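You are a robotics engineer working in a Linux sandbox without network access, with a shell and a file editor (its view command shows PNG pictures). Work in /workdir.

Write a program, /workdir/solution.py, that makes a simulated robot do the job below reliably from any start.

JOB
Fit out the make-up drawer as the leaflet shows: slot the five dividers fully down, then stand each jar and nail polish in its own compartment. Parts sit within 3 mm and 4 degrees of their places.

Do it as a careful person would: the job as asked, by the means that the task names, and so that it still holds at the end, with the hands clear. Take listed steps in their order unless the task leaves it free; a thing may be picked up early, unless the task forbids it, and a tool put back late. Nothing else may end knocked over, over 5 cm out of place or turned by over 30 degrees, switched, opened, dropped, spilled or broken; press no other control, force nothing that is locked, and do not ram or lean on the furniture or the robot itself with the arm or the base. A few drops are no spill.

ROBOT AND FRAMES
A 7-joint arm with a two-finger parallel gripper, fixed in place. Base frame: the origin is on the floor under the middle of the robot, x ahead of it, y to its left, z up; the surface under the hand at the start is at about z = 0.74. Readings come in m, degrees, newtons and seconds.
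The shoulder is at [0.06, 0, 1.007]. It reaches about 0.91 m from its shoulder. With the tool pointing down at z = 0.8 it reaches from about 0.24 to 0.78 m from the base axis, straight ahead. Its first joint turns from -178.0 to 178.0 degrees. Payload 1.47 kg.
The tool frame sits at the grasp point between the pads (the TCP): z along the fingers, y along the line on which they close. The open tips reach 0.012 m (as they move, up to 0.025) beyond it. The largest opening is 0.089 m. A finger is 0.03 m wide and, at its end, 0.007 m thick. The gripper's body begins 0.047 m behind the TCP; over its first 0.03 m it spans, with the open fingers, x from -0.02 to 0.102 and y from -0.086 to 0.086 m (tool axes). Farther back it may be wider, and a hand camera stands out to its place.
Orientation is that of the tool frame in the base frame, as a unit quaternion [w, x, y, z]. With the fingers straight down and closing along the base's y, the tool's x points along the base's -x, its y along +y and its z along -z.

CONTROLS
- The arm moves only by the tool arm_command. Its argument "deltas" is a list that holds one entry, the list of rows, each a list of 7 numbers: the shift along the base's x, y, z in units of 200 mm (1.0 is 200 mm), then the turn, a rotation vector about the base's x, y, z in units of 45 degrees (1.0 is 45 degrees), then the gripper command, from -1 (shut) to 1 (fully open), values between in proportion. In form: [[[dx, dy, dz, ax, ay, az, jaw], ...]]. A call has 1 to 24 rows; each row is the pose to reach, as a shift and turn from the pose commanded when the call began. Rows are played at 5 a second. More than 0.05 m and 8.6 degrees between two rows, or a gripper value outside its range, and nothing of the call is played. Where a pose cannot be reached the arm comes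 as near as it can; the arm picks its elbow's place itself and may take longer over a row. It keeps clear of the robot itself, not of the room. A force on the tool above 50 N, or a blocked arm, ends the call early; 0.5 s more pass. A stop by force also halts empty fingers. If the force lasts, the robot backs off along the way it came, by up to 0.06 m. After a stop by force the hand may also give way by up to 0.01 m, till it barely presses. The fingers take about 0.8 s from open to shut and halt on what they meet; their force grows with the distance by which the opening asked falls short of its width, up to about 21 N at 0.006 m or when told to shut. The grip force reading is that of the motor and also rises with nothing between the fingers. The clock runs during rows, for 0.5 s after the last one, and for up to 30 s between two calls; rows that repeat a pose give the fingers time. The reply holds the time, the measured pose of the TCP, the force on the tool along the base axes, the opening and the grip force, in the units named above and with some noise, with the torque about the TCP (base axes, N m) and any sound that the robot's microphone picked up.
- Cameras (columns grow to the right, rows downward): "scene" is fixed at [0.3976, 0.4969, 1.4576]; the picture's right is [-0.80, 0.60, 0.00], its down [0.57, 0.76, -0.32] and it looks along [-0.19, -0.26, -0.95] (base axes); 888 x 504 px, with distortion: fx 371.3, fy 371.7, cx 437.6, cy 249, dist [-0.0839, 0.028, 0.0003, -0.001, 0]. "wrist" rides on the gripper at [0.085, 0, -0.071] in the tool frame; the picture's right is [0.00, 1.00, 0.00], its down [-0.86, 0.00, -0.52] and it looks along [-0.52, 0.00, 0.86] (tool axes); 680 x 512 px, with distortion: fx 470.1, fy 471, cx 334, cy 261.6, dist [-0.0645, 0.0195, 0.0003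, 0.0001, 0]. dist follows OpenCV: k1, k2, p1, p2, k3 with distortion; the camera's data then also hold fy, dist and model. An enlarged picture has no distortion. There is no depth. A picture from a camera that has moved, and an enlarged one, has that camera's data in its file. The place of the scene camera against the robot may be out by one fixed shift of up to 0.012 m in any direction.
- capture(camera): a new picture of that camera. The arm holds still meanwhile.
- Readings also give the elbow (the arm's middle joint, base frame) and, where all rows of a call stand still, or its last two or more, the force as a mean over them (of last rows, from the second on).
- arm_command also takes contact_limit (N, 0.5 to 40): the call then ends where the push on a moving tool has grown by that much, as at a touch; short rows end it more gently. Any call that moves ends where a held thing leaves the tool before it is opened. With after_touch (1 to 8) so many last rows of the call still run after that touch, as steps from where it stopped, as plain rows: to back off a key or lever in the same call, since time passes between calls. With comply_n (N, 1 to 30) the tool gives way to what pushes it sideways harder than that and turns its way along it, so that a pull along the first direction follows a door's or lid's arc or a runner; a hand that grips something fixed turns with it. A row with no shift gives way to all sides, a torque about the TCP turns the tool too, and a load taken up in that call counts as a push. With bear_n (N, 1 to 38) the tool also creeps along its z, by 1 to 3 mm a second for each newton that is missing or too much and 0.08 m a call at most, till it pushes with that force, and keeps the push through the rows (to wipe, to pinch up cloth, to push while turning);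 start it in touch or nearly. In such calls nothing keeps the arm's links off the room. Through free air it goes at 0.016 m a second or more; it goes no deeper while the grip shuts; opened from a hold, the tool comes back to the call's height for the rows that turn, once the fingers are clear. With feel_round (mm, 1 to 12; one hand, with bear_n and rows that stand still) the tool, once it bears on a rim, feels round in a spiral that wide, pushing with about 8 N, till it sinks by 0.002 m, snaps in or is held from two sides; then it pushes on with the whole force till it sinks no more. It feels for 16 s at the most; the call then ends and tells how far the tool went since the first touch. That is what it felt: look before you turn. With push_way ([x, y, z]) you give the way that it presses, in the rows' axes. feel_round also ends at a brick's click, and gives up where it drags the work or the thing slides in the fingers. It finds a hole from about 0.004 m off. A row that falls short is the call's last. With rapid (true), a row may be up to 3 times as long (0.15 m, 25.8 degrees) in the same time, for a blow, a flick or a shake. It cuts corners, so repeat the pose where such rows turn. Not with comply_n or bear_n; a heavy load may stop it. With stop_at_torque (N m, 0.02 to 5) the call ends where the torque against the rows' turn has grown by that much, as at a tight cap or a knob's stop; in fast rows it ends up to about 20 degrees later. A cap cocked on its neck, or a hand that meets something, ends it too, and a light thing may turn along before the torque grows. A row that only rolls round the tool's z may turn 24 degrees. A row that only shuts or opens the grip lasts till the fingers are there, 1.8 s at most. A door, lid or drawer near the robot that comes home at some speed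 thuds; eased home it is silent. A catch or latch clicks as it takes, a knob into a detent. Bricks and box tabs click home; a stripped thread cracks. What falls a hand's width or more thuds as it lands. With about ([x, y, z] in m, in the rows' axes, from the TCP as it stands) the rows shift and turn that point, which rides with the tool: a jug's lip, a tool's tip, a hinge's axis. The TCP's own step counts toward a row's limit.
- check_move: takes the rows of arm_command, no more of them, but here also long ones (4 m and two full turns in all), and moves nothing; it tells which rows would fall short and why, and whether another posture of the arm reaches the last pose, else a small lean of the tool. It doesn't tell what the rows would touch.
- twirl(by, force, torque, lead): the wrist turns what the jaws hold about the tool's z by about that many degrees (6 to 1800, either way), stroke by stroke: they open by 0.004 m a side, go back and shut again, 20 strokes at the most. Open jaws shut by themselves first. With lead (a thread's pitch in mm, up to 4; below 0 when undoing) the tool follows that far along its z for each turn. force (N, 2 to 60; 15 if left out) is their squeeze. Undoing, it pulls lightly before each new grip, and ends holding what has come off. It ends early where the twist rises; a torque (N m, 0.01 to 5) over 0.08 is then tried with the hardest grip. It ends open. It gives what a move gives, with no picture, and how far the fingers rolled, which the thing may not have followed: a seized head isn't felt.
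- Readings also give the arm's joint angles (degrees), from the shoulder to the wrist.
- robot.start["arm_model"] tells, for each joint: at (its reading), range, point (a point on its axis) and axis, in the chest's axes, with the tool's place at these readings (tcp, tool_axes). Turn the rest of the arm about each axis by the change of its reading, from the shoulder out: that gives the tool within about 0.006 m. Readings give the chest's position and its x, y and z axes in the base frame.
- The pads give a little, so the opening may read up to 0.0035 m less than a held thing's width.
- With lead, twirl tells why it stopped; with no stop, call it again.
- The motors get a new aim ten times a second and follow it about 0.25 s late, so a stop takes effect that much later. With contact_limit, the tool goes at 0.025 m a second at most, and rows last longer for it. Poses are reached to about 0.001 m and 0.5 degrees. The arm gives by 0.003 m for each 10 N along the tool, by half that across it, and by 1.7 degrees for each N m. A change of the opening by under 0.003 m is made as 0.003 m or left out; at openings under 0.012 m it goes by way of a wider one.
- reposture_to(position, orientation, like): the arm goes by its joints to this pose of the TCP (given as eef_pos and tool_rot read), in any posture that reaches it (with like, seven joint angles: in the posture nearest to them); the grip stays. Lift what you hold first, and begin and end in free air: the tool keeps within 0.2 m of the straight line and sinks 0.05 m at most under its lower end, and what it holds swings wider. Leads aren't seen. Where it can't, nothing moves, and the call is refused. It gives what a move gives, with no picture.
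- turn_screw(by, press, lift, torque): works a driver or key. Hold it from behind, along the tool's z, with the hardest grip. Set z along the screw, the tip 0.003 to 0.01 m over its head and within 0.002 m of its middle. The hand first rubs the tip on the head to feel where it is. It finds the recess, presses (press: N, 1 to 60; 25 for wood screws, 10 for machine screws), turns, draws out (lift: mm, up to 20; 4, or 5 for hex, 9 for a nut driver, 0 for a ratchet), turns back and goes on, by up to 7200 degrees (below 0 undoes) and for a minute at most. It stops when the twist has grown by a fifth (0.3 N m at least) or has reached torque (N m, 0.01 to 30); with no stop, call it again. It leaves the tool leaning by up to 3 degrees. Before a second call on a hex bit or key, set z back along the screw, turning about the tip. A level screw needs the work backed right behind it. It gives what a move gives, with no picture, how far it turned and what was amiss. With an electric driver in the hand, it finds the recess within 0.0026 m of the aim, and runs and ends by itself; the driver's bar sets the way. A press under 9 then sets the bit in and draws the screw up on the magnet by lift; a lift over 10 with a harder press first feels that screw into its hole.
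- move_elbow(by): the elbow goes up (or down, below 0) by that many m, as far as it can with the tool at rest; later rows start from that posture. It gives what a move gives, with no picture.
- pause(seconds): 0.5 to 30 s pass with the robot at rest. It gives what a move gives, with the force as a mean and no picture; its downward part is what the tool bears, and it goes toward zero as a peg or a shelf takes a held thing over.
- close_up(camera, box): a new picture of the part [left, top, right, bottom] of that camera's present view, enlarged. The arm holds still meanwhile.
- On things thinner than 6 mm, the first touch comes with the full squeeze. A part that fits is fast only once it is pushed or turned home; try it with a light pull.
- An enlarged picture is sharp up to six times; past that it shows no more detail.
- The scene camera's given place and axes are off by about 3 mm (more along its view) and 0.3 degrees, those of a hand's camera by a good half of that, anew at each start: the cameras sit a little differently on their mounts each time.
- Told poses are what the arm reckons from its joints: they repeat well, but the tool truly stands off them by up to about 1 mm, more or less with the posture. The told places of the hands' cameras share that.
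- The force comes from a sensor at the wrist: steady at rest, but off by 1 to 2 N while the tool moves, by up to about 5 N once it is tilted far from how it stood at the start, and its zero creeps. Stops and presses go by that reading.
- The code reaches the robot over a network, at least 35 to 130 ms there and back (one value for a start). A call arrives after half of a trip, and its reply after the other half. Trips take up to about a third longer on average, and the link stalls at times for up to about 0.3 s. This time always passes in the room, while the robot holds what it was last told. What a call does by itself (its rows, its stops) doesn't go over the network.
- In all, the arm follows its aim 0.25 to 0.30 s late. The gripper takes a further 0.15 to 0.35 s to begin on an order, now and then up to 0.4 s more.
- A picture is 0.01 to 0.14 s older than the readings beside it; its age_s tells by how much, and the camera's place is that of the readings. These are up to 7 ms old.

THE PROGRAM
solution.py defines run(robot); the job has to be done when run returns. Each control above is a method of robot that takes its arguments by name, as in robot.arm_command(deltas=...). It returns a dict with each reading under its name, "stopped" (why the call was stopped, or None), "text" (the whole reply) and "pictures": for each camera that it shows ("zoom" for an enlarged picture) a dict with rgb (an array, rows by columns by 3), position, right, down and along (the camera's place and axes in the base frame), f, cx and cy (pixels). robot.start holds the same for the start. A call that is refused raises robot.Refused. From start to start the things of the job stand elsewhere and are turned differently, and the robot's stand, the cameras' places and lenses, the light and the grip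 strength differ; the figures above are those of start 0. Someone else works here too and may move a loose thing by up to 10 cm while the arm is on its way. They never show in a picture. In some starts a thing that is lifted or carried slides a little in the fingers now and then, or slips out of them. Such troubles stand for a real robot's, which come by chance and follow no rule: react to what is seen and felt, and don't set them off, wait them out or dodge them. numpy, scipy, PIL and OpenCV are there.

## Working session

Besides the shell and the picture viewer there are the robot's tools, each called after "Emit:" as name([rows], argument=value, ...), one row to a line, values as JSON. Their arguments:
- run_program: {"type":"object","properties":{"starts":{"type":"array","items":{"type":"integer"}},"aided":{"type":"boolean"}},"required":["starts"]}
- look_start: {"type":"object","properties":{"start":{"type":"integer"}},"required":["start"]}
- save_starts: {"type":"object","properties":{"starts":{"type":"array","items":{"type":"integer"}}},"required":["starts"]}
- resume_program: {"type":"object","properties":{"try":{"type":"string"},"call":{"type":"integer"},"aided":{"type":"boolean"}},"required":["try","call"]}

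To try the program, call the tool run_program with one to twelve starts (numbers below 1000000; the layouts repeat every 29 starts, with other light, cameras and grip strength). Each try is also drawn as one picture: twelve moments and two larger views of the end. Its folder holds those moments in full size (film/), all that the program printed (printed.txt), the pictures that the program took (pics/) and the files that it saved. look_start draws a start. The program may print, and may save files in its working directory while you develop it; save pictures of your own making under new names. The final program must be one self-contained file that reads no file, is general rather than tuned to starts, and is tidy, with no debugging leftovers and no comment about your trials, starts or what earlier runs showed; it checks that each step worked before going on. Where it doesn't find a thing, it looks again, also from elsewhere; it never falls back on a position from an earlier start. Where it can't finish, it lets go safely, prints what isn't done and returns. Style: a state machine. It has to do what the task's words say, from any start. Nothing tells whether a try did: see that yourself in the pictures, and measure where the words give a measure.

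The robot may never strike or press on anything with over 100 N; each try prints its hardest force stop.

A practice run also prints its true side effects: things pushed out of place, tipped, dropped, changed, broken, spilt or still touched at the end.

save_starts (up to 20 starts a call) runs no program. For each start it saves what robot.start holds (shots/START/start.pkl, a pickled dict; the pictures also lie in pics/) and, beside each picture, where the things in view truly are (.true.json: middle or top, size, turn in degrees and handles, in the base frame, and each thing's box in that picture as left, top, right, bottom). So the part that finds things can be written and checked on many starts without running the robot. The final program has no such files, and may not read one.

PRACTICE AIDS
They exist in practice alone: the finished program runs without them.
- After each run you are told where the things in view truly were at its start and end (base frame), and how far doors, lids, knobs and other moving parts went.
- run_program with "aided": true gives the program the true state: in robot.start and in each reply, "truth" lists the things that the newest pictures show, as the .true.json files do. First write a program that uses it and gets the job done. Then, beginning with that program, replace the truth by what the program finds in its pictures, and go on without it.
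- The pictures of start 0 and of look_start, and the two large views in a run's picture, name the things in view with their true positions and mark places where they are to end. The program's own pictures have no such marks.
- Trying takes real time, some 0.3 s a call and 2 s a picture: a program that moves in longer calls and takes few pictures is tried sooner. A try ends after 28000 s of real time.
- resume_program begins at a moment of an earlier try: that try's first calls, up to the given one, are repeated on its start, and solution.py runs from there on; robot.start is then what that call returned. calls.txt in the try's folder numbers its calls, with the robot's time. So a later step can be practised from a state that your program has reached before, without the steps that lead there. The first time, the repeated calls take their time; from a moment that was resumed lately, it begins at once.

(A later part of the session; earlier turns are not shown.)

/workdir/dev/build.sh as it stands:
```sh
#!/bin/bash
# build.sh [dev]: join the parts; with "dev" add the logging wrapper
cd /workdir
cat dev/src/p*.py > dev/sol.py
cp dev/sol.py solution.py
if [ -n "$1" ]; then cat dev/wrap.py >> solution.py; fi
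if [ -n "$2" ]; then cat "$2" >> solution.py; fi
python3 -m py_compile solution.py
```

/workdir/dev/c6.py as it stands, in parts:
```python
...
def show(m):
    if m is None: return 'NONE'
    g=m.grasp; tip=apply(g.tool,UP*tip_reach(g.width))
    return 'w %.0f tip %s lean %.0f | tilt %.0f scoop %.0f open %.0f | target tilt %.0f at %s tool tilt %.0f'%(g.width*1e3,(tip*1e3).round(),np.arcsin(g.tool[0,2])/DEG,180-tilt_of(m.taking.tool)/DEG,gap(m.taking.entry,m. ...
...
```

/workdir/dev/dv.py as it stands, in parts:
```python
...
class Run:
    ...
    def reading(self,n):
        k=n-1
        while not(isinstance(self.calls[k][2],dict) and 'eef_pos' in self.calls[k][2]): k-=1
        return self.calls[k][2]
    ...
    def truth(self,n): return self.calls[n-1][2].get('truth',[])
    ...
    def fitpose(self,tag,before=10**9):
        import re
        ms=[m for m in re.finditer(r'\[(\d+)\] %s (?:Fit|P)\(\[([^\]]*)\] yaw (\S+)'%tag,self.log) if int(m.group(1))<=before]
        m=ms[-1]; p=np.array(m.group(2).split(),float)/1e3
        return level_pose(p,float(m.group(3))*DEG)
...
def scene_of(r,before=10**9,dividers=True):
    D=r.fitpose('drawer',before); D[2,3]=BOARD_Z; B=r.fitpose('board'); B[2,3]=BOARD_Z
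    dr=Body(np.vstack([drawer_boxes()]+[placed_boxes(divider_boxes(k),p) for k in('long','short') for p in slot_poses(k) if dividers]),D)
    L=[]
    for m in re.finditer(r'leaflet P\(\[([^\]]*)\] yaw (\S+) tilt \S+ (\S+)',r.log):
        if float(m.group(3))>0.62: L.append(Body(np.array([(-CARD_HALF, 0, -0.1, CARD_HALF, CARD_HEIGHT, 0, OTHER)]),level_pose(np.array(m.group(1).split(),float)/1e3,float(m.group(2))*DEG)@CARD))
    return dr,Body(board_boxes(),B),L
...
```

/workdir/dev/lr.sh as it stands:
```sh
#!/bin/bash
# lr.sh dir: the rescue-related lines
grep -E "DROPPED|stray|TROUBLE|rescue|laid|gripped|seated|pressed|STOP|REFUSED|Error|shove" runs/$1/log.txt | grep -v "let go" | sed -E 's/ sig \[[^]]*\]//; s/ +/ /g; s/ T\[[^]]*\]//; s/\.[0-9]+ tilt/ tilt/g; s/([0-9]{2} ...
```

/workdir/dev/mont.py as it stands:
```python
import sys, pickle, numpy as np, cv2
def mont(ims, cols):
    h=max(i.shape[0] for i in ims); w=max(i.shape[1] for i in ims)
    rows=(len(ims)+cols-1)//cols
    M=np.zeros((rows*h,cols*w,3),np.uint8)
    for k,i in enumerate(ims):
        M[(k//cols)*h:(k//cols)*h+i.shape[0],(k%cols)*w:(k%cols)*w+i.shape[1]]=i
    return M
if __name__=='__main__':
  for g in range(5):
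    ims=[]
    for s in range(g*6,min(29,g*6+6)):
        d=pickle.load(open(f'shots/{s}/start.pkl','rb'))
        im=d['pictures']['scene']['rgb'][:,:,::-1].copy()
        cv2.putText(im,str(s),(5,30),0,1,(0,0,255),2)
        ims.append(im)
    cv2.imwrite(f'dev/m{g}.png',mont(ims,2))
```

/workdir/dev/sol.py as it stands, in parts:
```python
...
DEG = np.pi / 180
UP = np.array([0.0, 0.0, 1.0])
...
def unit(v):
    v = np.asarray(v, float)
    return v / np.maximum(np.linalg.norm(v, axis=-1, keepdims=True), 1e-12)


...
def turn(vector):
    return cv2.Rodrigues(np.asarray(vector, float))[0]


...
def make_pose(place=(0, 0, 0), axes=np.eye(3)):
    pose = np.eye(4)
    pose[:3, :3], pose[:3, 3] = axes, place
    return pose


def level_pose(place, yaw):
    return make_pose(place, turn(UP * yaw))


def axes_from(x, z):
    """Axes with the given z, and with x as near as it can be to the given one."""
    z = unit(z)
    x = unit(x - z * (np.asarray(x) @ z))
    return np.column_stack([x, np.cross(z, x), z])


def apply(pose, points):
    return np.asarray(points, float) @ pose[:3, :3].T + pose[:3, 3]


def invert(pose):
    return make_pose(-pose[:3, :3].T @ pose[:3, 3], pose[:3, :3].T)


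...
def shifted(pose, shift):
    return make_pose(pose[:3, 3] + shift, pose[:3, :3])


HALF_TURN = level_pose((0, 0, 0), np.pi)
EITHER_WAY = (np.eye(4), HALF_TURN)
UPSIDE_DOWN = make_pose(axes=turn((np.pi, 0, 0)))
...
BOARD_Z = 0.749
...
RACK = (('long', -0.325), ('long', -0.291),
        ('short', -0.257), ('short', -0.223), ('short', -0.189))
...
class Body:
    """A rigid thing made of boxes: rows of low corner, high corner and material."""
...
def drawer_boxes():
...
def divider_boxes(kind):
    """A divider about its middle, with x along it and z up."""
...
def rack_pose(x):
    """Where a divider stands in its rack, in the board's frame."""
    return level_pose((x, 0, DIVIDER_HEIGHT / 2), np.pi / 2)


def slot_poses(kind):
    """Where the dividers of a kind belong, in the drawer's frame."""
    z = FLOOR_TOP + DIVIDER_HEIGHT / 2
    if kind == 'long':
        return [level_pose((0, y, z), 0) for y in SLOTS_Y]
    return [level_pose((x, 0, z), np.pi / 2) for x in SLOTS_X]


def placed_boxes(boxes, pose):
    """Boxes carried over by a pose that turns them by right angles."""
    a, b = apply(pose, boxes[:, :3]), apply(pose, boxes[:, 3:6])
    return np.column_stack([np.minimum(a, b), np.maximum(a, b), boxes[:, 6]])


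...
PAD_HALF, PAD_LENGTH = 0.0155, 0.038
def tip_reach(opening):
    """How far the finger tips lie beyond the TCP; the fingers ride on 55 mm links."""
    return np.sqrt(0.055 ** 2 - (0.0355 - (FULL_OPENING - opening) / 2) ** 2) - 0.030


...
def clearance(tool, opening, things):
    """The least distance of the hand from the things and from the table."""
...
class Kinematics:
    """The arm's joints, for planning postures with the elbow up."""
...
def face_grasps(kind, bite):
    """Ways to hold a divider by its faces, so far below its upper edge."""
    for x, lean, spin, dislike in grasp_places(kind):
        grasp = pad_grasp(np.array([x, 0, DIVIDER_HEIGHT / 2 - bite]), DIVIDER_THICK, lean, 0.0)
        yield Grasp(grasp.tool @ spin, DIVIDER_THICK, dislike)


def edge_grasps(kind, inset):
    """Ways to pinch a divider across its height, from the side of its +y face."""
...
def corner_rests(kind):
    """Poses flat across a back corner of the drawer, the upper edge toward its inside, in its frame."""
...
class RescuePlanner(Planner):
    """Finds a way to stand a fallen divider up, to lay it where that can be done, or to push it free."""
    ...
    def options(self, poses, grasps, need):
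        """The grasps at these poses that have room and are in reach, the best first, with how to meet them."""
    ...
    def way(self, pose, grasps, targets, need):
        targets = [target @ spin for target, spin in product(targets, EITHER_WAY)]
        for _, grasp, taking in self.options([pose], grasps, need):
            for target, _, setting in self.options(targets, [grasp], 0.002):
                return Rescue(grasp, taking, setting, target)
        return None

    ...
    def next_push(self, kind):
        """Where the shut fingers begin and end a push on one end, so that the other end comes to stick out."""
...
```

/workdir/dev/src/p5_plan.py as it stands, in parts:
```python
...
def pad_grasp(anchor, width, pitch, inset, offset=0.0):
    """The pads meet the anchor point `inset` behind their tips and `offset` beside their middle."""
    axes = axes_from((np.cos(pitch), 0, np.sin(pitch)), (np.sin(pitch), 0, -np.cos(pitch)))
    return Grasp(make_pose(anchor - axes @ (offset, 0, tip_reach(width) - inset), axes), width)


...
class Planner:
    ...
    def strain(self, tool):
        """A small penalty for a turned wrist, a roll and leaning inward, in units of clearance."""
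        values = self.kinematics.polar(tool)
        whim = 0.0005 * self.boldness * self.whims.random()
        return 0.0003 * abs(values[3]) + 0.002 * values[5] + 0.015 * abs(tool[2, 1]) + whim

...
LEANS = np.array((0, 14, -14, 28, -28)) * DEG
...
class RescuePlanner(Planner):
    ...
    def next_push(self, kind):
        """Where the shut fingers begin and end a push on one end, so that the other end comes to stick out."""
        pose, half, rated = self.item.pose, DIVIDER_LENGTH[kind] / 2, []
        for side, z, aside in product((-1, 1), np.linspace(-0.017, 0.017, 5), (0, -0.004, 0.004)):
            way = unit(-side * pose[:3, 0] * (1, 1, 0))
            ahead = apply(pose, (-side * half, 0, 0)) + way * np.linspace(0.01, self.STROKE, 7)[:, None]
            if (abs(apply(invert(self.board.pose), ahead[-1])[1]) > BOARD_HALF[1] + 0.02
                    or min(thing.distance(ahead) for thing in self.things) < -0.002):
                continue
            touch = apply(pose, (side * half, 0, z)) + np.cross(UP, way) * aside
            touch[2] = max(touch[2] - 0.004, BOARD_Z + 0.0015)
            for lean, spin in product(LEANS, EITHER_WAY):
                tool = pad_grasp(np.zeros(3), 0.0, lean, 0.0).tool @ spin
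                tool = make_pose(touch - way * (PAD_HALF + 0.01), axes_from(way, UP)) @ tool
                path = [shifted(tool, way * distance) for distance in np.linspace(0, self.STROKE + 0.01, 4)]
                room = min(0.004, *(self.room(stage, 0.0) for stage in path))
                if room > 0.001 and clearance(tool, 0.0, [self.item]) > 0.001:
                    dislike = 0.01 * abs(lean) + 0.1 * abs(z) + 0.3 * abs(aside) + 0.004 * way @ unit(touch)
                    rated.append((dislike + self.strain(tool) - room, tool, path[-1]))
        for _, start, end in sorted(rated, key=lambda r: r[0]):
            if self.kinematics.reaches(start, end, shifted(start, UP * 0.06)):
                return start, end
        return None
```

Emit:
run_program(starts=[0,3,9,12], aided=true)

```text
start 0: the program ran to its end; ended at 1136 s after 596 calls; force stops 0; side effects: none; picture: runs/019_start0/film.png
truly, at the start (base frame, m): make-up drawer middle [0.214, 0.509, 0.788], turned -47.0 degrees; long divider middle [-0.016, 0.74, 0.769], turned 43.0 degrees; long divider middle [0.008, 0.715, 0.769], turned 43.0 degrees; short divider middle [0.031, 0.69, 0.769], turned 43.0 degrees; short divider middle [0.054, 0.665, 0.769], turned 43.0 degrees; short divider middle [0.077, 0.64, 0.769], turned 43.0 degrees; pink jar middle [0.479, 0.303, 0.777], turned 40.0 degrees; blue jar middle [0.154, 0.311, 0.777], turned -79.0 degrees; yellow jar middle [0.296, 0.149, 0.777], turned 49.0 degrees; red nail polish middle [0.391, 0.39, 0.779], turned 173.0 degrees; purple nail polish middle [0.566, 0.465, 0.758], turned -48.0 degrees; teal nail polish middle [0.341, 0.311, 0.779], turned 175.0 degrees; green work board middle [0.207,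 0.502, 0.751], turned -47.0 degrees
truly, at the end (base frame, m): make-up drawer middle [0.214, 0.509, 0.788], turned -47.0 degrees; long divider middle [0.2, 0.496, 0.775], turned 133.0 degrees; long divider middle [0.246, 0.54, 0.775], turned 133.0 degrees; short divider middle [0.178, 0.566, 0.775], turned 43.0 degrees; short divider middle [0.223, 0.518, 0.775], turned 43.0 degrees; short divider middle [0.088, 0.623, 0.76], turned 42.0 degrees; pink jar middle [0.479, 0.303, 0.777], turned 40.0 degrees; blue jar middle [0.154, 0.311, 0.777], turned -79.0 degrees; yellow jar middle [0.296, 0.149, 0.777], turned 49.0 degrees; red nail polish middle [0.391, 0.39, 0.779], turned 173.0 degrees; purple nail polish middle [0.566, 0.465, 0.758], turned -48.0 degrees; teal nail polish middle [0.341, 0.311, 0.779], turned 175.0 degrees; purple t-shirt middle [-0.126, 0.874, 0.773], its own corners (two of the hem, then the upper outer ends) [[-0.07, 0.85, 0.741], [-0.139, 0.852, 0.741], [-0.193, 0.956, 0.744], [-0.12, 0.92, 0.741]], the middle of its top edge [-0.114, 0.904, 0.802], 18% lying open; green work board middle [0.207, 0.503, 0.751], turned -47.0 degrees
dividers done [np.True_, np.True_, np.True_, np.True_, False] 30

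start 3: the program ran to its end; ended at 923 s after 582 calls; force stops 0; side effects: none; picture: runs/019_start3/film.png
truly, at the start (base frame, m): make-up drawer middle [0.29, 0.431, 0.788], turned -45.0 degrees; long divider middle [0.053, 0.654, 0.769], turned 45.0 degrees; long divider middle [0.077, 0.63, 0.769], turned 45.0 degrees; short divider middle [0.101, 0.606, 0.769], turned 45.0 degrees; short divider middle [0.125, 0.582, 0.769], turned 45.0 degrees; short divider middle [0.149, 0.558, 0.769], turned 45.0 degrees; pink jar middle [0.512, 0.173, 0.777], turned -64.0 degrees; blue jar middle [0.421, 0.09, 0.777], turned 103.0 degrees; yellow jar middle [0.653, 0.281, 0.774], turned 113.0 degrees; red nail polish middle [0.467, 0.279, 0.779], turned 9.0 degrees; purple nail polish middle [0.548, 0.479, 0.757], turned -47.0 degrees; teal nail polish middle [0.339, 0.199, 0.779], turned -118.0 degrees; green work board middle [0.283, 0.424, 0.751], turned -45.0 degrees; drawer leaflet middle [0.534, 0.682, 0.873], turned -47.0 degrees
truly, at the end (base frame, m): make-up drawer middle [0.289, 0.431, 0.788], turned -45.0 degrees; long divider middle [0.276, 0.418, 0.775], turned -45.0 degrees; long divider middle [0.321, 0.463, 0.775], turned 135.0 degrees; short divider middle [0.252, 0.486, 0.775], turned 45.0 degrees; short divider middle [0.298, 0.441, 0.775], turned 45.0 degrees; short divider middle [0.344, 0.395, 0.775], turned 45.0 degrees; pink jar middle [0.512, 0.173, 0.777], turned -64.0 degrees; blue jar middle [0.421, 0.09, 0.777], turned 103.0 degrees; yellow jar middle [0.653, 0.28, 0.774], turned 114.0 degrees; red nail polish middle [0.467, 0.279, 0.779], turned 9.0 degrees; purple nail polish middle [0.548, 0.479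, 0.757], turned -47.0 degrees; teal nail polish middle [0.339, 0.2, 0.779], turned -118.0 degrees; green work board middle [0.283, 0.424, 0.751], turned -45.0 degrees; drawer leaflet middle [0.534, 0.682, 0.873], turned -47.0 degrees
dividers done [np.True_, np.True_, np.True_, np.True_, np.True_] 10

start 9: the program ran to its end; ended at 847 s after 545 calls; force stops 0; side effects: none; picture: runs/019_start9/film.png
truly, at the start (base frame, m): make-up drawer middle [0.29, 0.502, 0.788], turned -45.0 degrees; long divider middle [0.053, 0.725, 0.769], turned 45.0 degrees; long divider middle [0.077, 0.701, 0.769], turned 45.0 degrees; short divider middle [0.101, 0.677, 0.769], turned 45.0 degrees; short divider middle [0.125, 0.653, 0.769], turned 45.0 degrees; short divider middle [0.149, 0.629, 0.769], turned 45.0 degrees; pink jar middle [0.675, 0.318, 0.764], turned -130.0 degrees; blue jar middle [0.376, 0.126, 0.774], turned 141.0 degrees; yellow jar middle [0.474, 0.199, 0.777], turned -37.0 degrees; red nail polish middle [0.421, 0.317, 0.779], turned 73.0 degrees; purple nail polish middle [0.561, 0.41, 0.779], turned 130.0 degrees; teal nail polish middle [0.461, 0.362, 0.779], turned 29.0 degrees; green work board middle [0.283, 0.495, 0.751], turned -45.0 degrees
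truly, at the end (base frame, m): make-up drawer middle [0.29, 0.502, 0.788], turned -45.0 degrees; long divider middle [0.276, 0.489, 0.775], turned 135.0 degrees; long divider middle [0.321, 0.534, 0.775], turned -45.0 degrees; short divider middle [0.253, 0.557, 0.775], turned 45.0 degrees; short divider middle [0.299, 0.511, 0.775], turned 45.0 degrees; short divider middle [0.345, 0.466, 0.775], turned 45.0 degrees; pink jar middle [0.675, 0.318, 0.764], turned -130.0 degrees; blue jar middle [0.376, 0.126, 0.773], turned 142.0 degrees; yellow jar middle [0.474, 0.199, 0.777], turned -37.0 degrees; red nail polish middle [0.421, 0.317, 0.779], turned 73.0 degrees; purple nail polish middle [0.561, 0.41, 0.779], turned 130.0 degrees; teal nail polish middle [0.461, 0.362, 0.779], turned 29.0 degrees; green work board middle [0.283, 0.495, 0.751], turned -45.0 degrees; drawer leaflet middle [0.49, 0.737, 0.873], turned -39.0 degrees
dividers done [np.True_, np.True_, np.True_, np.True_, np.True_] 8

start 12: the program ran to its end; ended at 814 s after 543 calls; force stops 0; side effects: none; picture: runs/019_start12/film.png
truly, at the start (base frame, m): make-up drawer middle [0.354, 0.377, 0.788], turned -46.0 degrees; long divider middle [0.12, 0.603, 0.769], turned 44.0 degrees; long divider middle [0.144, 0.579, 0.769], turned 44.0 degrees; short divider middle [0.168, 0.554, 0.769], turned 44.0 degrees; short divider middle [0.191, 0.53, 0.769], turned 44.0 degrees; short divider middle [0.215, 0.506, 0.769], turned 44.0 degrees; pink jar middle [0.408, 0.026, 0.773], turned -152.0 degrees; blue jar middle [0.657, 0.112, 0.764], turned 40.0 degrees; yellow jar middle [0.722, 0.176, 0.764], turned 48.0 degrees; red nail polish middle [0.634, 0.317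, 0.779], turned 4.0 degrees; purple nail polish middle [0.467, 0.173, 0.779], turned -162.0 degrees; teal nail polish middle [0.529, 0.211, 0.779], turned 54.0 degrees; green work board middle [0.347, 0.37, 0.751], turned -46.0 degrees
truly, at the end (base frame, m): make-up drawer middle [0.354, 0.377, 0.788], turned -46.0 degrees; long divider middle [0.34, 0.363, 0.775], turned 134.0 degrees; long divider middle [0.386, 0.408, 0.775], turned 134.0 degrees; short divider middle [0.318, 0.432, 0.775], turned 44.0 degrees; short divider middle [0.363, 0.385, 0.775], turned 44.0 degrees; short divider middle [0.409, 0.339, 0.775], turned 44.0 degrees; pink jar middle [0.408, 0.026, 0.773], turned -151.0 degrees; blue jar middle [0.657, 0.112, 0.764], turned 40.0 degrees; red nail polish middle [0.634, 0.317, 0.779], turned 4.0 degrees; purple nail polish middle [0.467, 0.173, 0.779], turned -162.0 degrees; teal nail polish middle [0.529, 0.211, 0.779], turned 54.0 degrees; green work board middle [0.347, 0.37, 0.751], turned -46.0 degrees; drawer leaflet middle [0.556, 0.635, 0.873], turned -38.0 degrees
dividers done [np.True_, np.True_, np.True_, np.True_, np.True_] 6
```

```bash
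cd /workdir; dev/lr.sh 019_start0 200 | tail -n 70 | awk '!s[substr($0,index($0," "))]++' | head -45
```

```text
[219] stray Fit([ 47 675 778] yaw -136 tilt 55 sup 0.76 n 150) [-2.000e-04 -8.220e-01 5.695e-01]
[219] rescue 0.03896 P([ 43 675 789] yaw 46 tilt 159) P([ 43 675 789] yaw 46 tilt 159) 0.05096 P([216 624 819 ] yaw -14 tilt 90) P([212 621 830] yaw -19 tilt 155) [-0.0029 0.0111 0.004 ]
[227] gripped R([ 46 674 791] F[2.4, -7.7, 4.8] w13 ff21 )
[229] TROUBLE lift_fallen the part is not between the fingers
[237] stray Fit([ 47 676 768] yaw -136 tilt 0.59 sup 0.97 n 87) [0.0039 0.0095 0.9999]
[237] rescue 0.004 P([ 2.2 634 803] yaw 43 tilt 180) P([ 2.2 634 803] yaw 43 tilt 180) 0.01482 P([ -2.1 680 769 ] yaw -136 tilt 0.0) P([-47 637 803] yaw 43 tilt 180) [0.0624 0. 0.0346]
[244] TROUBLE lift_fallen the fingers met something
[252] stray Fit([ 50 675 783] yaw -136 tilt 18 sup 0.70 n 118) [ 0.0017 -0.3229 0.9464]
[252] rescue 0.004 P([ 54 671 817] yaw -136 tilt 176) P([ 48 677 819] yaw -136 tilt 176) 0.01482 P([ 19 701 769 ] yaw 43 tilt 0.0) P([ 19 701 803] yaw -136 tilt 180) [0. 0. 0.0346]
[260] gripped R([ 47 677 819] F[0.0, -0.3, -0.3] w0.0 ff16 )
[270] stray Fit([ 48 677 768] yaw -136 tilt 0.95 sup 1.00 n 94) [-0.0064 0.0153 0.9999]
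[270] shove P([-41 593 806] yaw -136 tilt 180) P([ -4.7 627 806] yaw -136 tilt 180)
[285] stray Fit([ 76 704 769] yaw 43 tilt 0.53 sup 1.00 n 94) [ 0.0091 -0.0018 1. ]
[285] rescue 0.004 P([129 753 795] yaw 43 tilt 166) P([129 753 795] yaw 43 tilt 166) 0.012 P([ -2.1 680 769 ] yaw -136 tilt 0.0) P([ 50 729 795] yaw 43 tilt 166) [-0.0721 0. 0.0268]
[294] gripped R([130 753 795] F[0.0, -0.4, 0.2] w4.1 ff18 )
[302] laid P([ 50 730 795] yaw 43 tilt 166) [ 0.0555 0.1756 -0.5419] R([ 50 730 795] F[-0.6, -0.6, 0.9] w4.1 ff19 stopped in row 3: the force on the tool changed by as much as was asked; the commanded pose now lies on the row's li
[318] gripped R([ -2.5 681 793] F[0.0, -0.3, 0.3] w4.1 ff19 )
[361] seated 0.1282 0 [ 0.0448 -0.022 0. ]
[375] gripped R([ 53 665 793] F[-0.3, -0.7, 0.1] w4.1 ff18 )
[378] DROPPED 3 P([ 53 664 889] yaw 43 tilt 180)
[386] stray Fit([ 53 665 769 ] yaw 43 tilt 0.76 sup 0.97 n 118) [-0.0032 0.0128 0.9999]
[394] gripped R([ 54 665 793] F[-0.1, -0.8, 0.3] w4.1 ff18 )
[444] seated 0.1282 2 [-0.39 -0.9764 0. ]
[458] gripped R([ 77 641 792] F[0.8, -1.1, 0.2] w4.1 ff19 )
[461] DROPPED 4 P([ 76 640 888] yaw 43 tilt 179)
[469] stray Fit([ 87 623 760] yaw -138 tilt 114 sup 0.96 n 187) [ 0.0042 -0.9086 -0.4176]
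[469] TROUBLE judge_divider there is no way to take a fallen divider
[475] stray Fit([ 87 623 760] yaw 41 tilt 114 sup 0.96 n 172) [-0.0022 0.9085 -0.4179]
[481] stray Fit([ 87 623 760] yaw -138 tilt 114 sup 0.95 n 165) [ 0.0028 -0.9094 -0.4159]
[487] stray Fit([ 87 623 760] yaw -138 tilt 114 sup 0.95 n 182) [ 0.0043 -0.9087 -0.4174]
[493] stray Fit([ 87 623 760] yaw -138 tilt 114 sup 0.96 n 199) [ 0.0023 -0.9075 -0.42 ]
[499] stray Fit([ 87 623 760] yaw -138 tilt 114 sup 0.96 n 168) [ 0.0034 -0.9074 -0.4202]
[505] stray Fit([ 87 623 760] yaw -138 tilt 114 sup 0.96 n 189) [ 0.0032 -0.9081 -0.4187]
[511] stray Fit([ 87 623 760] yaw 41 tilt 114 sup 0.96 n 199) [-0.0053 0.9081 -0.4187]
[517] stray Fit([ 87 623 760] yaw -138 tilt 114 sup 0.96 n 169) [ 0.0049 -0.9084 -0.4182]
[523] stray Fit([ 87 623 760] yaw -138 tilt 114 sup 0.97 n 188) [ 0.002 -0.9086 -0.4177]
[529] stray Fit([ 87 623 760] yaw 41 tilt 114 sup 0.96 n 196) [-0.0021 0.9078 -0.4194]
[535] stray Fit([ 87 623 760] yaw 41 tilt 114 sup 0.97 n 171) [-0.0041 0.9079 -0.4191]
[541] stray Fit([ 87 623 760] yaw 41 tilt 114 sup 0.96 n 186) [-0.0036 0.9074 -0.4203]
[547] stray Fit([ 87 623 760] yaw 41 tilt 114 sup 0.96 n 197) [-0.0026 0.9075 -0.4199]
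[553] stray Fit([ 87 623 760] yaw -138 tilt 114 sup 0.96 n 170) [ 0.0042 -0.9074 -0.4203]
[559] stray Fit([ 87 623 760] yaw -138 tilt 114 sup 0.95 n 185) [ 0.0042 -0.9084 -0.4181]
[565] stray Fit([ 87 623 761] yaw -138 tilt 115 sup 0.96 n 190) [-0.0011 -0.9063 -0.4226]
[571] stray Fit([ 87 623 760] yaw 41 tilt 114 sup 0.95 n 169) [-0.004 0.9104 -0.4137]
[577] stray Fit([ 87 623 760] yaw -138 tilt 114 sup 0.97 n 181) [ 0.0032 -0.9094 -0.416 ]
```

```bash
cd /workdir; cat dev/dv.py dev/c2.py; grep -n "DROPPED 4" -A8 runs/019_start0/log.txt | cut -c1-200
```

```text
import sys,pickle,glob,json,os; sys.path.insert(0,'/workdir/dev')
from sol import *
from mont import mont
class Run:
    def __init__(self,d):
        self.d=d; self.start,self.calls=pickle.load(open(d+'/calls.pkl','rb')); self.log=open(d+'/log.txt').read()
        caps=[i for i,(n,k,r) in enumerate(self.calls) if isinstance(r,dict) and r['pictures']]
        files=sorted(f for f in glob.glob(d+'/pics/*.png') if not os.path.basename(f).startswith('000'))
        files.sort(key=lambda f:int(os.path.basename(f).split('_')[0]))
        self.files=dict(zip([c+1 for c in caps],files[len(files)-len(caps):]))
        import re
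        m=re.search(r'mounting \[(.*)\]',self.log)
        self.mounting=np.array(m.group(1).split(),float)*[1e-3,1e-3,1e-3,DEG,DEG,DEG] if m else np.zeros(6)
    def reading(self,n):
        k=n-1
        while not(isinstance(self.calls[k][2],dict) and 'eef_pos' in self.calls[k][2]): k-=1
        return self.calls[k][2]
    def tool(self,n):
        r=self.reading(n); w,x,y,z=r['tool_rot']; return make_pose(r['eef_pos'],Rotation.from_quat([x,y,z,w]).as_matrix())
    def truth(self,n): return self.calls[n-1][2].get('truth',[])
    def view(self,n):
        cam,p=list(self.calls[n-1][2]['pictures'].items())[0]
        v=View({**p,'rgb':cv2.imread(self.files[n])[:,:,::-1].copy()})
        if cam=='wrist':
            v.correct(self.mounting)
            for (low,high),side in product(finger_boxes(self.reading(n)['gripper_width']),(1,-1)):
                v.hide(apply(self.tool(n),corners(np.subtract(low,0.001),np.add(high,0.001))*(1,side,1)))
        return v
    def fitpose(self,tag,before=10**9):
        import re
        ms=[m for m in re.finditer(r'\[(\d+)\] %s (?:Fit|P)\(\[([^\]]*)\] yaw (\S+)'%tag,self.log) if int(m.group(1))<=before]
        m=ms[-1]; p=np.array(m.group(2).split(),float)/1e3
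        return level_pose(p,float(m.group(3))*DEG)
def draw(view,fit=None,k=0,scale=1):
    im=view.rgb[:,:,::-1].astype(np.uint8).copy()
    im[view.hidden>0]//=2
    im=cv2.resize(im,None,fx=scale,fy=scale)
    for f in (fit if isinstance(fit,list) else [fit]):
      if f is not None:
        for m in f.marks:
            if m.view is view:
                for p,e in zip(m.pixels,m.misses(f.pose)):
                    cv2.circle(im,tuple(((p+.5)*scale-.5).round().astype(int)),1,(0,255,0) if abs(e)<1 else (0,0,255),-1)
    return im
import re
def scene_of(r,before=10**9,dividers=True):
    D=r.fitpose('drawer',before); D[2,3]=BOARD_Z; B=r.fitpose('board'); B[2,3]=BOARD_Z
    dr=Body(np.vstack([drawer_boxes()]+[placed_boxes(divider_boxes(k),p) for k in('long','short') for p in slot_poses(k) if dividers]),D)
    L=[]
    for m in re.finditer(r'leaflet P\(\[([^\]]*)\] yaw (\S+) tilt \S+ (\S+)',r.log):
        if float(m.group(3))>0.62: L.append(Body(np.array([(-CARD_HALF, 0, -0.1, CARD_HALF, CARD_HEIGHT, 0, OTHER)]),level_pose(np.array(m.group(1).split(),float)/1e3,float(m.group(2))*DEG)@CARD))
    return dr,Body(board_boxes(),B),L
def truths(r,upto=10**9):
    T={}
    for n,(name,kw,x) in enumerate(r.calls,1):
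        if n<=upto and isinstance(x,dict) and x.get('pictures'):
            for t in x.get('truth',[]): T[t['name']]=t
    return T
import sys; sys.path.insert(0,'dev')
from dv import *
import time
def drop_case(d):
    r=Run(d); ns=sorted(r.files)[-4:]
    m=re.search(r'SPOT P\(\[([^\]]*)\] yaw (\S+) tilt \S+ (\[.*\]) (\d)',r.log)
    k=int(m.group(4)); spot=np.array(m.group(1).split(),float)/1e3
    D=r.fitpose('drawer'); D[2,3]=BOARD_Z; B=r.fitpose('board'); B[2,3]=BOARD_Z
    slots=slot_poses('long')+slot_poses('short')
    dr=Body(np.vstack([drawer_boxes()]+[placed_boxes(divider_boxes(RACK[i][0]),slots[i]) for i in range(k)]),D)
    _,board,L=scene_of(r)
    rest=[Body(divider_boxes(kind),B@rack_pose(x)) for kind,x in RACK[k+1:]]
    T={}
    cands=[t for n in ns for t in r.truth(n) if t['name']==RACK[k][0]+' divider']
    known=[b.pose[:3,3] for b in rest]+[(D@slots[i])[:3,3] for i in range(k)]
    t=max(cands,key=lambda t:min(np.linalg.norm(np.array(t['centre'])-p) for p in known))
    return r,[r.view(n) for n in ns],[dr,board,*L,*rest],RACK[k][0],spot,t
if __name__=='__main__':
    ims=[]
    for d in sorted(glob.glob('runs/017_*'),key=lambda d:int(d.split('start')[1])):
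        r,views,things,kind,spot,t=drop_case(d)
        v=views[0]
        t0=time.time()
        grid=np.stack(np.meshgrid(np.arange(0,v.size[0],3),np.arange(0,v.size[1],3)),-1)
        mat,dep=cast(v.eye,v.rays(grid.reshape(-1,2)),things,WHITE); mat=mat.reshape(grid.shape[:2])
        wood=(cv2.erode(v.likeness(WOOD),np.ones((2,2)))[::3,::3]>0.5)&(v.hidden[::3,::3]==0)
        stray=wood&(cv2.dilate(np.isin(mat,(WOOD,OTHER)).astype(np.uint8),np.ones((3,3)))==0)
        print(d,time.time()-t0,stray.sum())
        im=draw(v)
        for p in grid[wood]: cv2.circle(im,tuple(p),0,(255,0,0),-1)
        for p in grid[stray]: cv2.circle(im,tuple(p),1,(0,0,255),-1)
        ims.append(cv2.resize(im,None,fx=.56,fy=.56,interpolation=cv2.INTER_AREA))
    cv2.imwrite('dev/m0.png',mont(ims,4))
350:[461] DROPPED 4 P([ 76.1 640.4 888.7] yaw 43.58 tilt 179.7)
351-[461] TROUBLE carry_divider let go: the held thing left the tool
352-[461] == recover short divider
353-[462] == find_divider short divider
354-[462] == search_divider short divider
355-[465] drawer Fit([222.5 518.5 748.9] yaw -46.65 tilt 0.07 sup 0.88 n 190 sig [0.1  0.1  0.17 0.09 0.07 0.04])
356-[469] found (8, 175) (9, 175) (10, 174) (17, 153)
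357-[469] stray Fit([ 87.2 623.6 760.7] yaw -138.10 tilt 114.69 sup 0.96 n 187 sig [0.07 0.12 0.07 0.31 0.08 0.12]) [ 0.0042 -0.9086 -0.4176]
358-[469] == judge_divider short divider
```

```bash
cd /workdir; cat > dev/d1.py <<'E'
import sys; sys.path.insert(0,'dev')
from dv import *
from c6 import show
import time
def stray_case(r,n):
    m=re.search(r'\[%d\] stray Fit\(\[([^\]]*)\] yaw (\S+) .*\) \[([^\]]*)\]'%n,r.log)
    p=np.array(m.group(1).split(),float)/1e3; yaw=float(m.group(2))*DEG; row=np.array(m.group(3).split(),float)
    P=make_pose(p,turn(UP*yaw)@turn((0,-np.arcsin(row[0]),0))@turn((np.arctan2(row[1],row[2]),0,0)))
    k=int([x for x in re.finditer(r'\[(\d+)\] DROPPED (\d)',r.log) if int(x.group(1))<=n][-1].group(2))
    D=r.fitpose('drawer',n); D[2,3]=BOARD_Z; _,board,L=scene_of(r)
    slots=slot_poses('long')+slot_poses('short')
    dr=Body(np.vstack([drawer_boxes()]+[placed_boxes(divider_boxes(RACK[i][0]),slots[i]) for i in range(k)]),D)
    rest=[Body(divider_boxes(kind),board.pose@rack_pose(x)) for kind,x in RACK[k+1:]]
    things=[dr,board,*L,*rest]
    stands=[board.pose@shifted(rack_pose(RACK[k][1]),(-0.015,y,0)) for y in (0,-0.03)]
    return RescuePlanner(Kinematics(r.start),Body(divider_boxes(RACK[k][0]),P),things,board,0),RACK[k][0],stands,dr,k
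if __name__=='__main__':
    r=Run('runs/019_start0'); pl,kind,stands,dr,k=stray_case(r,469)
    print((invert(pl.board.pose)@pl.item.pose).round(3), (invert(pl.board.pose)@dr.pose).round(3))
    pose = pl.item.pose if pl.item.pose[2, 1] > 0 else pl.item.pose @ HALF_TURN
    middles = [grasp for grasp in face_grasps(kind, pl.DEEP) if grasp.dislike < 0.0001]
    for rest in dr.pose@list(corner_rests(kind)):
        print(rest[:3,3].round(3),show(pl.way(rest,middles,stands,0.002)), len(list(pl.options([rest],middles,0.002))))
    for P,G in ((pose,face_grasps(kind,pl.DEEP)),(pose,edge_grasps(kind,0.005)),(pose@UPSIDE_DOWN,face_grasps(kind,pl.DEEP)),(pose@UPSIDE_DOWN,face_grasps(kind,pl.SHALLOW))):
        print(len(list(pl.options([P],list(G),0.001))))
    print(pl.next_push(kind))
E
python3 dev/d1.py
```

```text
[[-0.022 -0.418  0.908 -0.169]
 [-1.     0.005 -0.022 -0.004]
 [ 0.004 -0.909 -0.418  0.012]
 [ 0.     0.     0.     1.   ]] [[ 1.    -0.003  0.    -0.   ]
 [ 0.003  1.     0.     0.023]
 [ 0.     0.     1.     0.   ]
 [ 0.     0.     0.     1.   ]]
[0.201 0.623 0.819] w 4 tip [0. 0. 3.] lean 0 | tilt 50 scoop 21 open 27 | target tilt 0 at [ 66. 652. 769.] tool tilt 0 1
[0.326 0.491 0.819] w 4 tip [0. 0. 3.] lean 0 | tilt 50 scoop 21 open 27 | target tilt 0 at [ 66. 652. 769.] tool tilt 0 1
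[0.216 0.624 0.819] w 4 tip [0. 0. 3.] lean 0 | tilt 50 scoop 21 open 27 | target tilt 0 at [ 66. 652. 769.] tool tilt 0 2
[0.328 0.506 0.819] w 4 tip [0. 0. 3.] lean 0 | tilt 50 scoop 21 open 27 | target tilt 0 at [ 66. 652. 769.] tool tilt 0 1
[0.186 0.625 0.819] w 4 tip [0. 0. 3.] lean 0 | tilt 50 scoop 21 open 27 | target tilt 0 at [ 66. 652. 769.] tool tilt 0 1
[0.327 0.476 0.819] w 4 tip [0. 0. 3.] lean 0 | tilt 50 scoop 21 open 27 | target tilt 0 at [ 66. 652. 769.] tool tilt 0 1
0
0
0
0
None
```

```bash
cd /workdir; python3 - <<'E'
p='dev/src/p5_plan.py'; s=open(p).read()
old=s[s.index("            for lean, spin in product(LEANS, EITHER_WAY):\n                tool = pad_grasp(np.zeros(3)"):s.index("        for _, start, end in sorted(rated")]
new='''            for lean, spin in product(LEANS, np.arange(4) * np.pi / 2):
                tool = pad_grasp(np.zeros(3), 0.0, lean, 0.0).tool @ level_pose((0, 0, 0), spin)
                tool = make_pose(touch - way * (PAD_HALF + 0.01), axes_from(way, UP)) @ tool
                path = [shifted(tool, way * distance) for distance in np.linspace(0, self.STROKE + 0.01, 4)]
                room = min(0.004, *(self.room(stage, 0.0) for stage in path))
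                if room > 0.001 and clearance(tool, 0.0, [self.item]) > 0.001:
                    dislike = 0.01 * abs(lean) + 0.1 * abs(z) + 0.3 * abs(aside) + 0.004 * way @ unit(touch)
                    rated.append((dislike + 0.002 * abs(np.sin(spin)) + self.strain(tool) - room, tool, path[-1]))
'''
s=s.replace(old,new); open(p,'w').write(s)
E
dev/build.sh; python3 dev/d1.py | tail -9; for k in 3 9 12; do echo == $k; dev/lr.sh 019_start$k 200 | grep -E "DROPPED|stray|TROUBLE|shove|STOP|REFUSED|pressed" | cut -c1-110; done
```

```text
0
0
(array([[-0.66783256,  0.74431155,  0.        , -0.01389895],
       [ 0.74431155,  0.66783256,  0.        ,  0.55364202],
       [ 0.        ,  0.        , -1.        ,  0.78848794],
       [ 0.        ,  0.        ,  0.        ,  1.        ]]), array([[-0.66783256,  0.74431155,  0.        ,  0.02331663],
       [ 0.74431155,  0.66783256,  0.        ,  0.58703365],
       [ 0.        ,  0.        , -1.        ,  0.78848794],
       [ 0.        ,  0.        ,  0.        ,  1.        ]]))
== 3
[34] DROPPED 0 P([ 49 628 889] yaw 45 tilt 179)
[42] stray Fit([ 51 633 769] yaw 45 tilt 0.30 sup 0.92 n 133) [ 0.0047 -0.0024 1. ]
[49] TROUBLE lift_fallen the fingers met something
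[57] stray Fit([ 50 633 769] yaw 45 tilt 0.14 sup 0.95 n 145) [ 0.0011 -0.0022 1. ]
[64] TROUBLE lift_fallen the fingers met something
[72] stray Fit([ 50 633 769 ] yaw -134 tilt 0.01 sup 0.95 n 146) [-1.e-04 -1.e-04 1.e+00]
[79] TROUBLE lift_fallen the fingers met something
[87] stray Fit([ 51 633 769] yaw -134 tilt 0.17 sup 0.96 n 128) [-0.0028 -0.0011 1. ]
[87] shove P([156 741 797] yaw 45 tilt 166) P([121 706 797] yaw 45 tilt 166)
[104] stray Fit([ 21 603 769] yaw -134 tilt 0.18 sup 0.88 n 163) [5.e-04 3.e-03 1.e+00]
[194] DROPPED 1 P([ 76 631 853] yaw 45 tilt 180)
[202] stray Fit([ 76 631 769] yaw -135 tilt 0.13 sup 0.98 n 183) [-2.2e-03 -1.0e-04 1.0e+00]
[286] DROPPED 2 P([252 487 882] yaw 45 tilt 179)
[294] stray Fit([252 487 813] yaw 45 tilt 2.48 sup 0.91 n 113) [0.0431 0.0038 0.9991]
[386] DROPPED 3 P([173 555 890 ] yaw 45 tilt 179)
[394] stray Fit([139 574 769] yaw -135 tilt 0.72 sup 1.00 n 107) [-0.0011 -0.0126 0.9999]
[401] TROUBLE lift_fallen the fingers met something
[409] stray Fit([139 575 769] yaw 44 tilt 0.13 sup 0.96 n 82) [-7.0e-04 -2.1e-03 1.0e+00]
[416] TROUBLE lift_fallen the fingers met something
[424] stray Fit([139 574 769] yaw -135 tilt 0.29 sup 0.99 n 93) [-0.0022 -0.0046 1. ]
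[520] DROPPED 4 P([149 559 854] yaw 45 tilt 179)
[528] stray Fit([148 559 769] yaw 45 tilt 0.85 sup 0.99 n 126) [0.001 0.0147 0.9999]
== 9
[37] DROPPED 0 P([ 97 628 889] yaw 62 tilt 176)
[45] stray Fit([ 56 644 772] yaw 45 tilt 32 sup 0.75 n 114) [0.0512 0.5358 0.8428]
[137] DROPPED 1 P([322 533 890] yaw 134 tilt 179)
[145] stray Fit([306 543 808 ] yaw -55 tilt 15 sup 0.87 n 192) [-0.2567 -0.0555 0.9649]
[231] stray Fit([102 675 770] yaw 44 tilt 8.82 sup 0.98 n 128) [-0.0015 0.1534 0.9882]
[241] DROPPED 2 P([106 672 980 ] yaw 45 tilt 171)
[248] stray Fit([102 677 770] yaw 44 tilt 0.96 sup 0.94 n 118) [5.000e-04 1.680e-02 9.999e-01]
[317] DROPPED 3 P([126 651 889] yaw 44 tilt 179)
[325] stray Fit([126 654 770 ] yaw 44 tilt 1.01 sup 0.98 n 120) [6.000e-04 1.760e-02 9.998e-01]
[397] DROPPED 4 P([150 627 890] yaw 45 tilt 179)
[405] stray Fit([141 636 777 ] yaw -135 tilt 39 sup 0.99 n 210) [-0.0037 0.6329 0.7742]
[406] TROUBLE lift_fallen a pose is out of reach
[413] stray Fit([141 636 777] yaw -135 tilt 39 sup 0.99 n 225) [-7.000e-04 6.360e-01 7.717e-01]
[414] TROUBLE lift_fallen a pose is out of reach
[421] stray Fit([142 636 777] yaw -135 tilt 39 sup 0.99 n 220) [-0.0013 0.6355 0.7721]
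[422] TROUBLE lift_fallen a pose is out of reach
[429] stray Fit([142 636 777] yaw -135 tilt 39 sup 1.00 n 209) [-0.0019 0.6347 0.7727]
[429] shove P([224 718 797] yaw 44 tilt 166) P([188 682 797] yaw 44 tilt 166)
[445] stray Fit([135 639 766] yaw -134 tilt 91 sup 0.97 n 188) [ 0. 0.9996 -0.0285]
[470] stray Fit([403 486 819] yaw 90 tilt 90 sup 0.81 n 153) [ 9.000e-04 -9.999e-01 -1.710e-02]
== 12
[35] DROPPED 0 P([196 551 889] yaw 66 tilt 179)
[43] stray Fit([112 603 765] yaw 44 tilt 91 sup 0.96 n 334) [ 0.0032 -0.9997 -0.025 ]
[67] stray Fit([435 335 823] yaw 76 tilt 89 sup 0.89 n 252) [-0.0403 -0.9991 0.0122]
[155] DROPPED 1 P([144 578 889] yaw 44 tilt 180)
[163] stray Fit([147 576 776] yaw 43 tilt 7.70 sup 0.97 n 201) [0.0652 0.1171 0.991 ]
[172] STOP arm_command stopped in row 4: the held thing left the tool; the commanded pose is now the measured 
[172] TROUBLE lift_fallen stopped in row 4: the held thing left the tool; the commanded pose is now the measur
[180] stray Fit([147 580 776] yaw 43 tilt 7.92 sup 0.95 n 203) [-0.06 0.124 0.9905]
[272] DROPPED 2 P([168 554 889] yaw 44 tilt 179)
[280] stray Fit([167 553 768] yaw -135 tilt 0.11 sup 0.98 n 127) [ 5.0e-04 -1.9e-03 1.0e+00]
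[348] DROPPED 3 P([240 501 889 ] yaw 44 tilt 179)
[356] stray Fit([217 513 783] yaw -135 tilt 0.15 sup 0.99 n 109) [ 6.0e-04 -2.5e-03 1.0e+00]
[452] DROPPED 4 P([409 338 889] yaw 44 tilt 179)
[462] stray Fit([369 380 818] yaw -135 tilt 11 sup 0.67 n 64) [-0.1536 -0.1161 0.9813]
```

```bash
cd /workdir; cat > dev/d2.py <<'E'
import sys; sys.path.insert(0,'dev')
from d1 import *
np.set_printoptions(suppress=True,precision=1,linewidth=150)
for d,ns,nt in (('019_start3',42,49),('019_start3',57,64),('019_start3',72,79),('019_start3',394,401),('019_start3',409,416),('019_start0',237,244)):
    r=Run('runs/'+d); pl,kind,stands,dr,k=stray_case(r,ns)
    print(d,ns,[l[:175] for l in r.log.split('\n') if l.startswith('[%d] rescue'%ns)])
    n=nt-1; x=r.reading(n); T=r.tool(n); w=x['gripper_width']
    tr=[t for t in r.truth(ns) if 'divider' in t['name']]
    B=pl.board.pose
    print('  tips in board',apply(invert(B)@T,UP*tip_reach(w))*1e3,'w',w,'F',np.array(x['force'])@B[:3,:3],'T',x['torque'], 'divider',(invert(B)@pl.item.pose)[:3,3]*1e3,[ (apply(invert(B),t['centre'])*1e3).round()[0] for t in tr])
    print('  room',[round(clearance(T,w,[t])*1e3,1) for t in [pl.item]+pl.things])
E
python3 dev/d2.py
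```

```text
019_start3 42 ['[42] rescue 0.004 P([ 50.9 633.5 802.9] yaw 45.75 tilt 180.0) P([ 50.9 633.5 803.6] yaw 45.75 tilt 180.0) 0.01785 P([ 42.  665.8 769. ] yaw -134.97 tilt 0.0) P([ 42.  665.8 80']
  tips in board [-310.8  -16.9   32.3] w 0.0177 F [0.4 0.1 0.4] T [0.03, 0.01, 0.0] divider [-310.8  -16.6   20.1] [np.float64(-310.0), np.float64(-290.0), np.float64(-256.0), np.float64(-222.0), np.float64(-188.0)]
  room [np.float64(7.0), np.float64(41.3), np.float64(40.1), np.float64(41.3), np.float64(41.3), np.float64(0.6), np.float64(29.1), np.float64(41.3), np.float64(41.3)]
019_start3 57 ['[57] rescue 0.004 P([ 36.  618.5 802.9] yaw 45.80 tilt 180.0) P([ 36.  618.5 803.6] yaw 45.80 tilt 180.0) 0.01785 P([ 42.  665.8 769. ] yaw -134.97 tilt 0.0) P([ 27.  650.8 80']
  tips in board [-310.4  -37.4   32.4] w 0.0181 F [0.1 0.1 0.6] T [-0.02, 0.0, 0.0] divider [-311.1  -16.5   20.3] [np.float64(-310.0), np.float64(-290.0), np.float64(-256.0), np.float64(-222.0), np.float64(-188.0)]
  room [np.float64(6.5), np.float64(41.3), np.float64(33.7), np.float64(41.3), np.float64(41.3), np.float64(1.0), np.float64(28.8), np.float64(41.3), np.float64(41.3)]
019_start3 72 ['[72] rescue 0.004 P([ 36.  618.6 802.9] yaw 45.81 tilt 180.0) P([ 36.  618.6 803.6] yaw 45.81 tilt 180.0) 0.01785 P([ 20.8 644.6 769. ] yaw -134.97 tilt 0.0) P([  5.8 629.6 80']
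  tips in board [-310.8  -37.5   32.3] w 0.0181 F [-0.1 -0.2  0.9] T [0.0, -0.04, -0.01] divider [-311.3  -16.4   20. ] [np.float64(-310.0), np.float64(-290.0), np.float64(-256.0), np.float64(-222.0), np.float64(-188.0)]
  room [np.float64(6.7), np.float64(41.2), np.float64(33.9), np.float64(41.2), np.float64(41.2), np.float64(0.7), np.float64(29.1), np.float64(41.2), np.float64(41.2)]
019_start3 394 ['[394] rescue 0.004 P([117.2 552.8 803.4] yaw 44.67 tilt 180.0) P([117.2 552.8 803.6] yaw 44.67 tilt 180.0) 0.01482 P([114.2 593.7 769. ] yaw -134.97 tilt 0.0) P([ 92.1 571.7 8']
  tips in board [-207.3  -26.6   32.3] w 0.0148 F [ 0.3 -0.1 -0.2] T [0.0, 0.01, -0.01] divider [-206.9    4.4   20.7] [np.float64(1.0), np.float64(1.0), np.float64(-64.0), np.float64(-205.0), np.float64(-188.0)]
  room [np.float64(4.9), np.float64(28.9), np.float64(21.6), np.float64(41.3), np.float64(41.3), np.float64(0.7)]
019_start3 409 ['[409] rescue 0.004 P([139.2 575.1 803.4] yaw -135.31 tilt 180.0) P([139.2 575.1 803.6] yaw -135.31 tilt 180.0) 0.01482 P([114.2 593.7 769. ] yaw 45.03 tilt 0.0) P([114.2 593.7']
  tips in board [-207.6    4.6   32.3] w 0.0144 F [ 0.2  0.5 -0.1] T [-0.04, 0.02, 0.01] divider [-207.2    4.5   20.5] [np.float64(1.0), np.float64(1.0), np.float64(-64.0), np.float64(-205.0), np.float64(-188.0)]
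  room [np.float64(4.6), np.float64(28.7), np.float64(38.1), np.float64(41.3), np.float64(41.3), np.float64(0.3)]
019_start0 237 ['[237] rescue 0.004 P([  2.2 634.2 803.4] yaw 43.29 tilt 180.0) P([  2.2 634.2 803.6] yaw 43.29 tilt 180.0) 0.01482 P([ -2.1 680.6 769. ] yaw -136.83 tilt 0.0) P([-47.6 637.9 8']
  tips in board [-236.2  -58.3   40.3] w 0.0151 F [ 0.  -0.6  1. ] T [0.03, -0.02, 0.0] divider [-235.1    3.8   19.9] [np.float64(1.0), np.float64(1.0), np.float64(-234.0), np.float64(-221.0), np.float64(-188.0)]
  room [np.float64(4.4), np.float64(39.1), np.float64(26.2), np.float64(49.2), np.float64(49.2), np.float64(0.2), np.float64(25.5)]
```

```bash
cd /workdir; cat > /tmp/a.py <<'E'
import sys; sys.path.insert(0,'dev')
from d1 import *
for d,nt in (('019_start3',49),('019_start3',401),('019_start0',244)):
    r=Run('runs/'+d)
    for n in range(nt-3,nt+1):
        name,kw,x=r.calls[n-1]; print(n,name,len(kw.get('deltas',[[]])[0]),x['eef_pos'],x['force'],x['gripper_width'],(x['stopped'] or '')[:200])
E
python3 /tmp/a.py
```

```text
46 arm_command 4 [0.0508, 0.6336, 0.8329] [0.1, -0.3, 0.1] 0.0177 
47 arm_command 3 [0.0508, 0.6336, 0.8331] [0.1, -0.2, 0.1] 0.0177 
48 arm_command 9 [0.0508, 0.6332, 0.8063] [0.3, -0.2, 0.4] 0.0177 stopped in row 9: the force on the tool changed by as much as was asked; the commanded pose now lies on the row's line, as far along as the tool got
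49 arm_command 4 [0.0509, 0.6331, 0.8362] [0.2, 0.0, -0.2] 0.0177 
398 arm_command 4 [0.1171, 0.5528, 0.8334] [0.7, 0.1, -0.9] 0.0148 
399 arm_command 3 [0.1171, 0.5528, 0.8335] [0.5, 0.0, -1.0] 0.0148 
400 arm_command 9 [0.1171, 0.5532, 0.8063] [0.1, -0.3, -0.2] 0.0148 stopped in row 9: the force on the tool changed by as much as was asked; the commanded pose now lies on the row's line, as far along as the tool got
401 arm_command 5 [0.1172, 0.553, 0.8367] [0.4, 0.0, -0.8] 0.0148 
241 arm_command 4 [0.0021, 0.6343, 0.8334] [-0.3, -0.3, 0.2] 0.0151 
242 arm_command 3 [0.0022, 0.6342, 0.8335] [0.1, -0.1, -0.1] 0.0151 
243 arm_command 9 [0.0018, 0.6351, 0.8143] [-0.4, -0.4, 1.0] 0.0151 stopped in row 8: the force on the tool changed by as much as was asked; the commanded pose now lies on the row's line, as far along as the tool got
244 arm_command 4 [0.0023, 0.6341, 0.8441] [-0.5, -0.7, 0.0] 0.0151 
```

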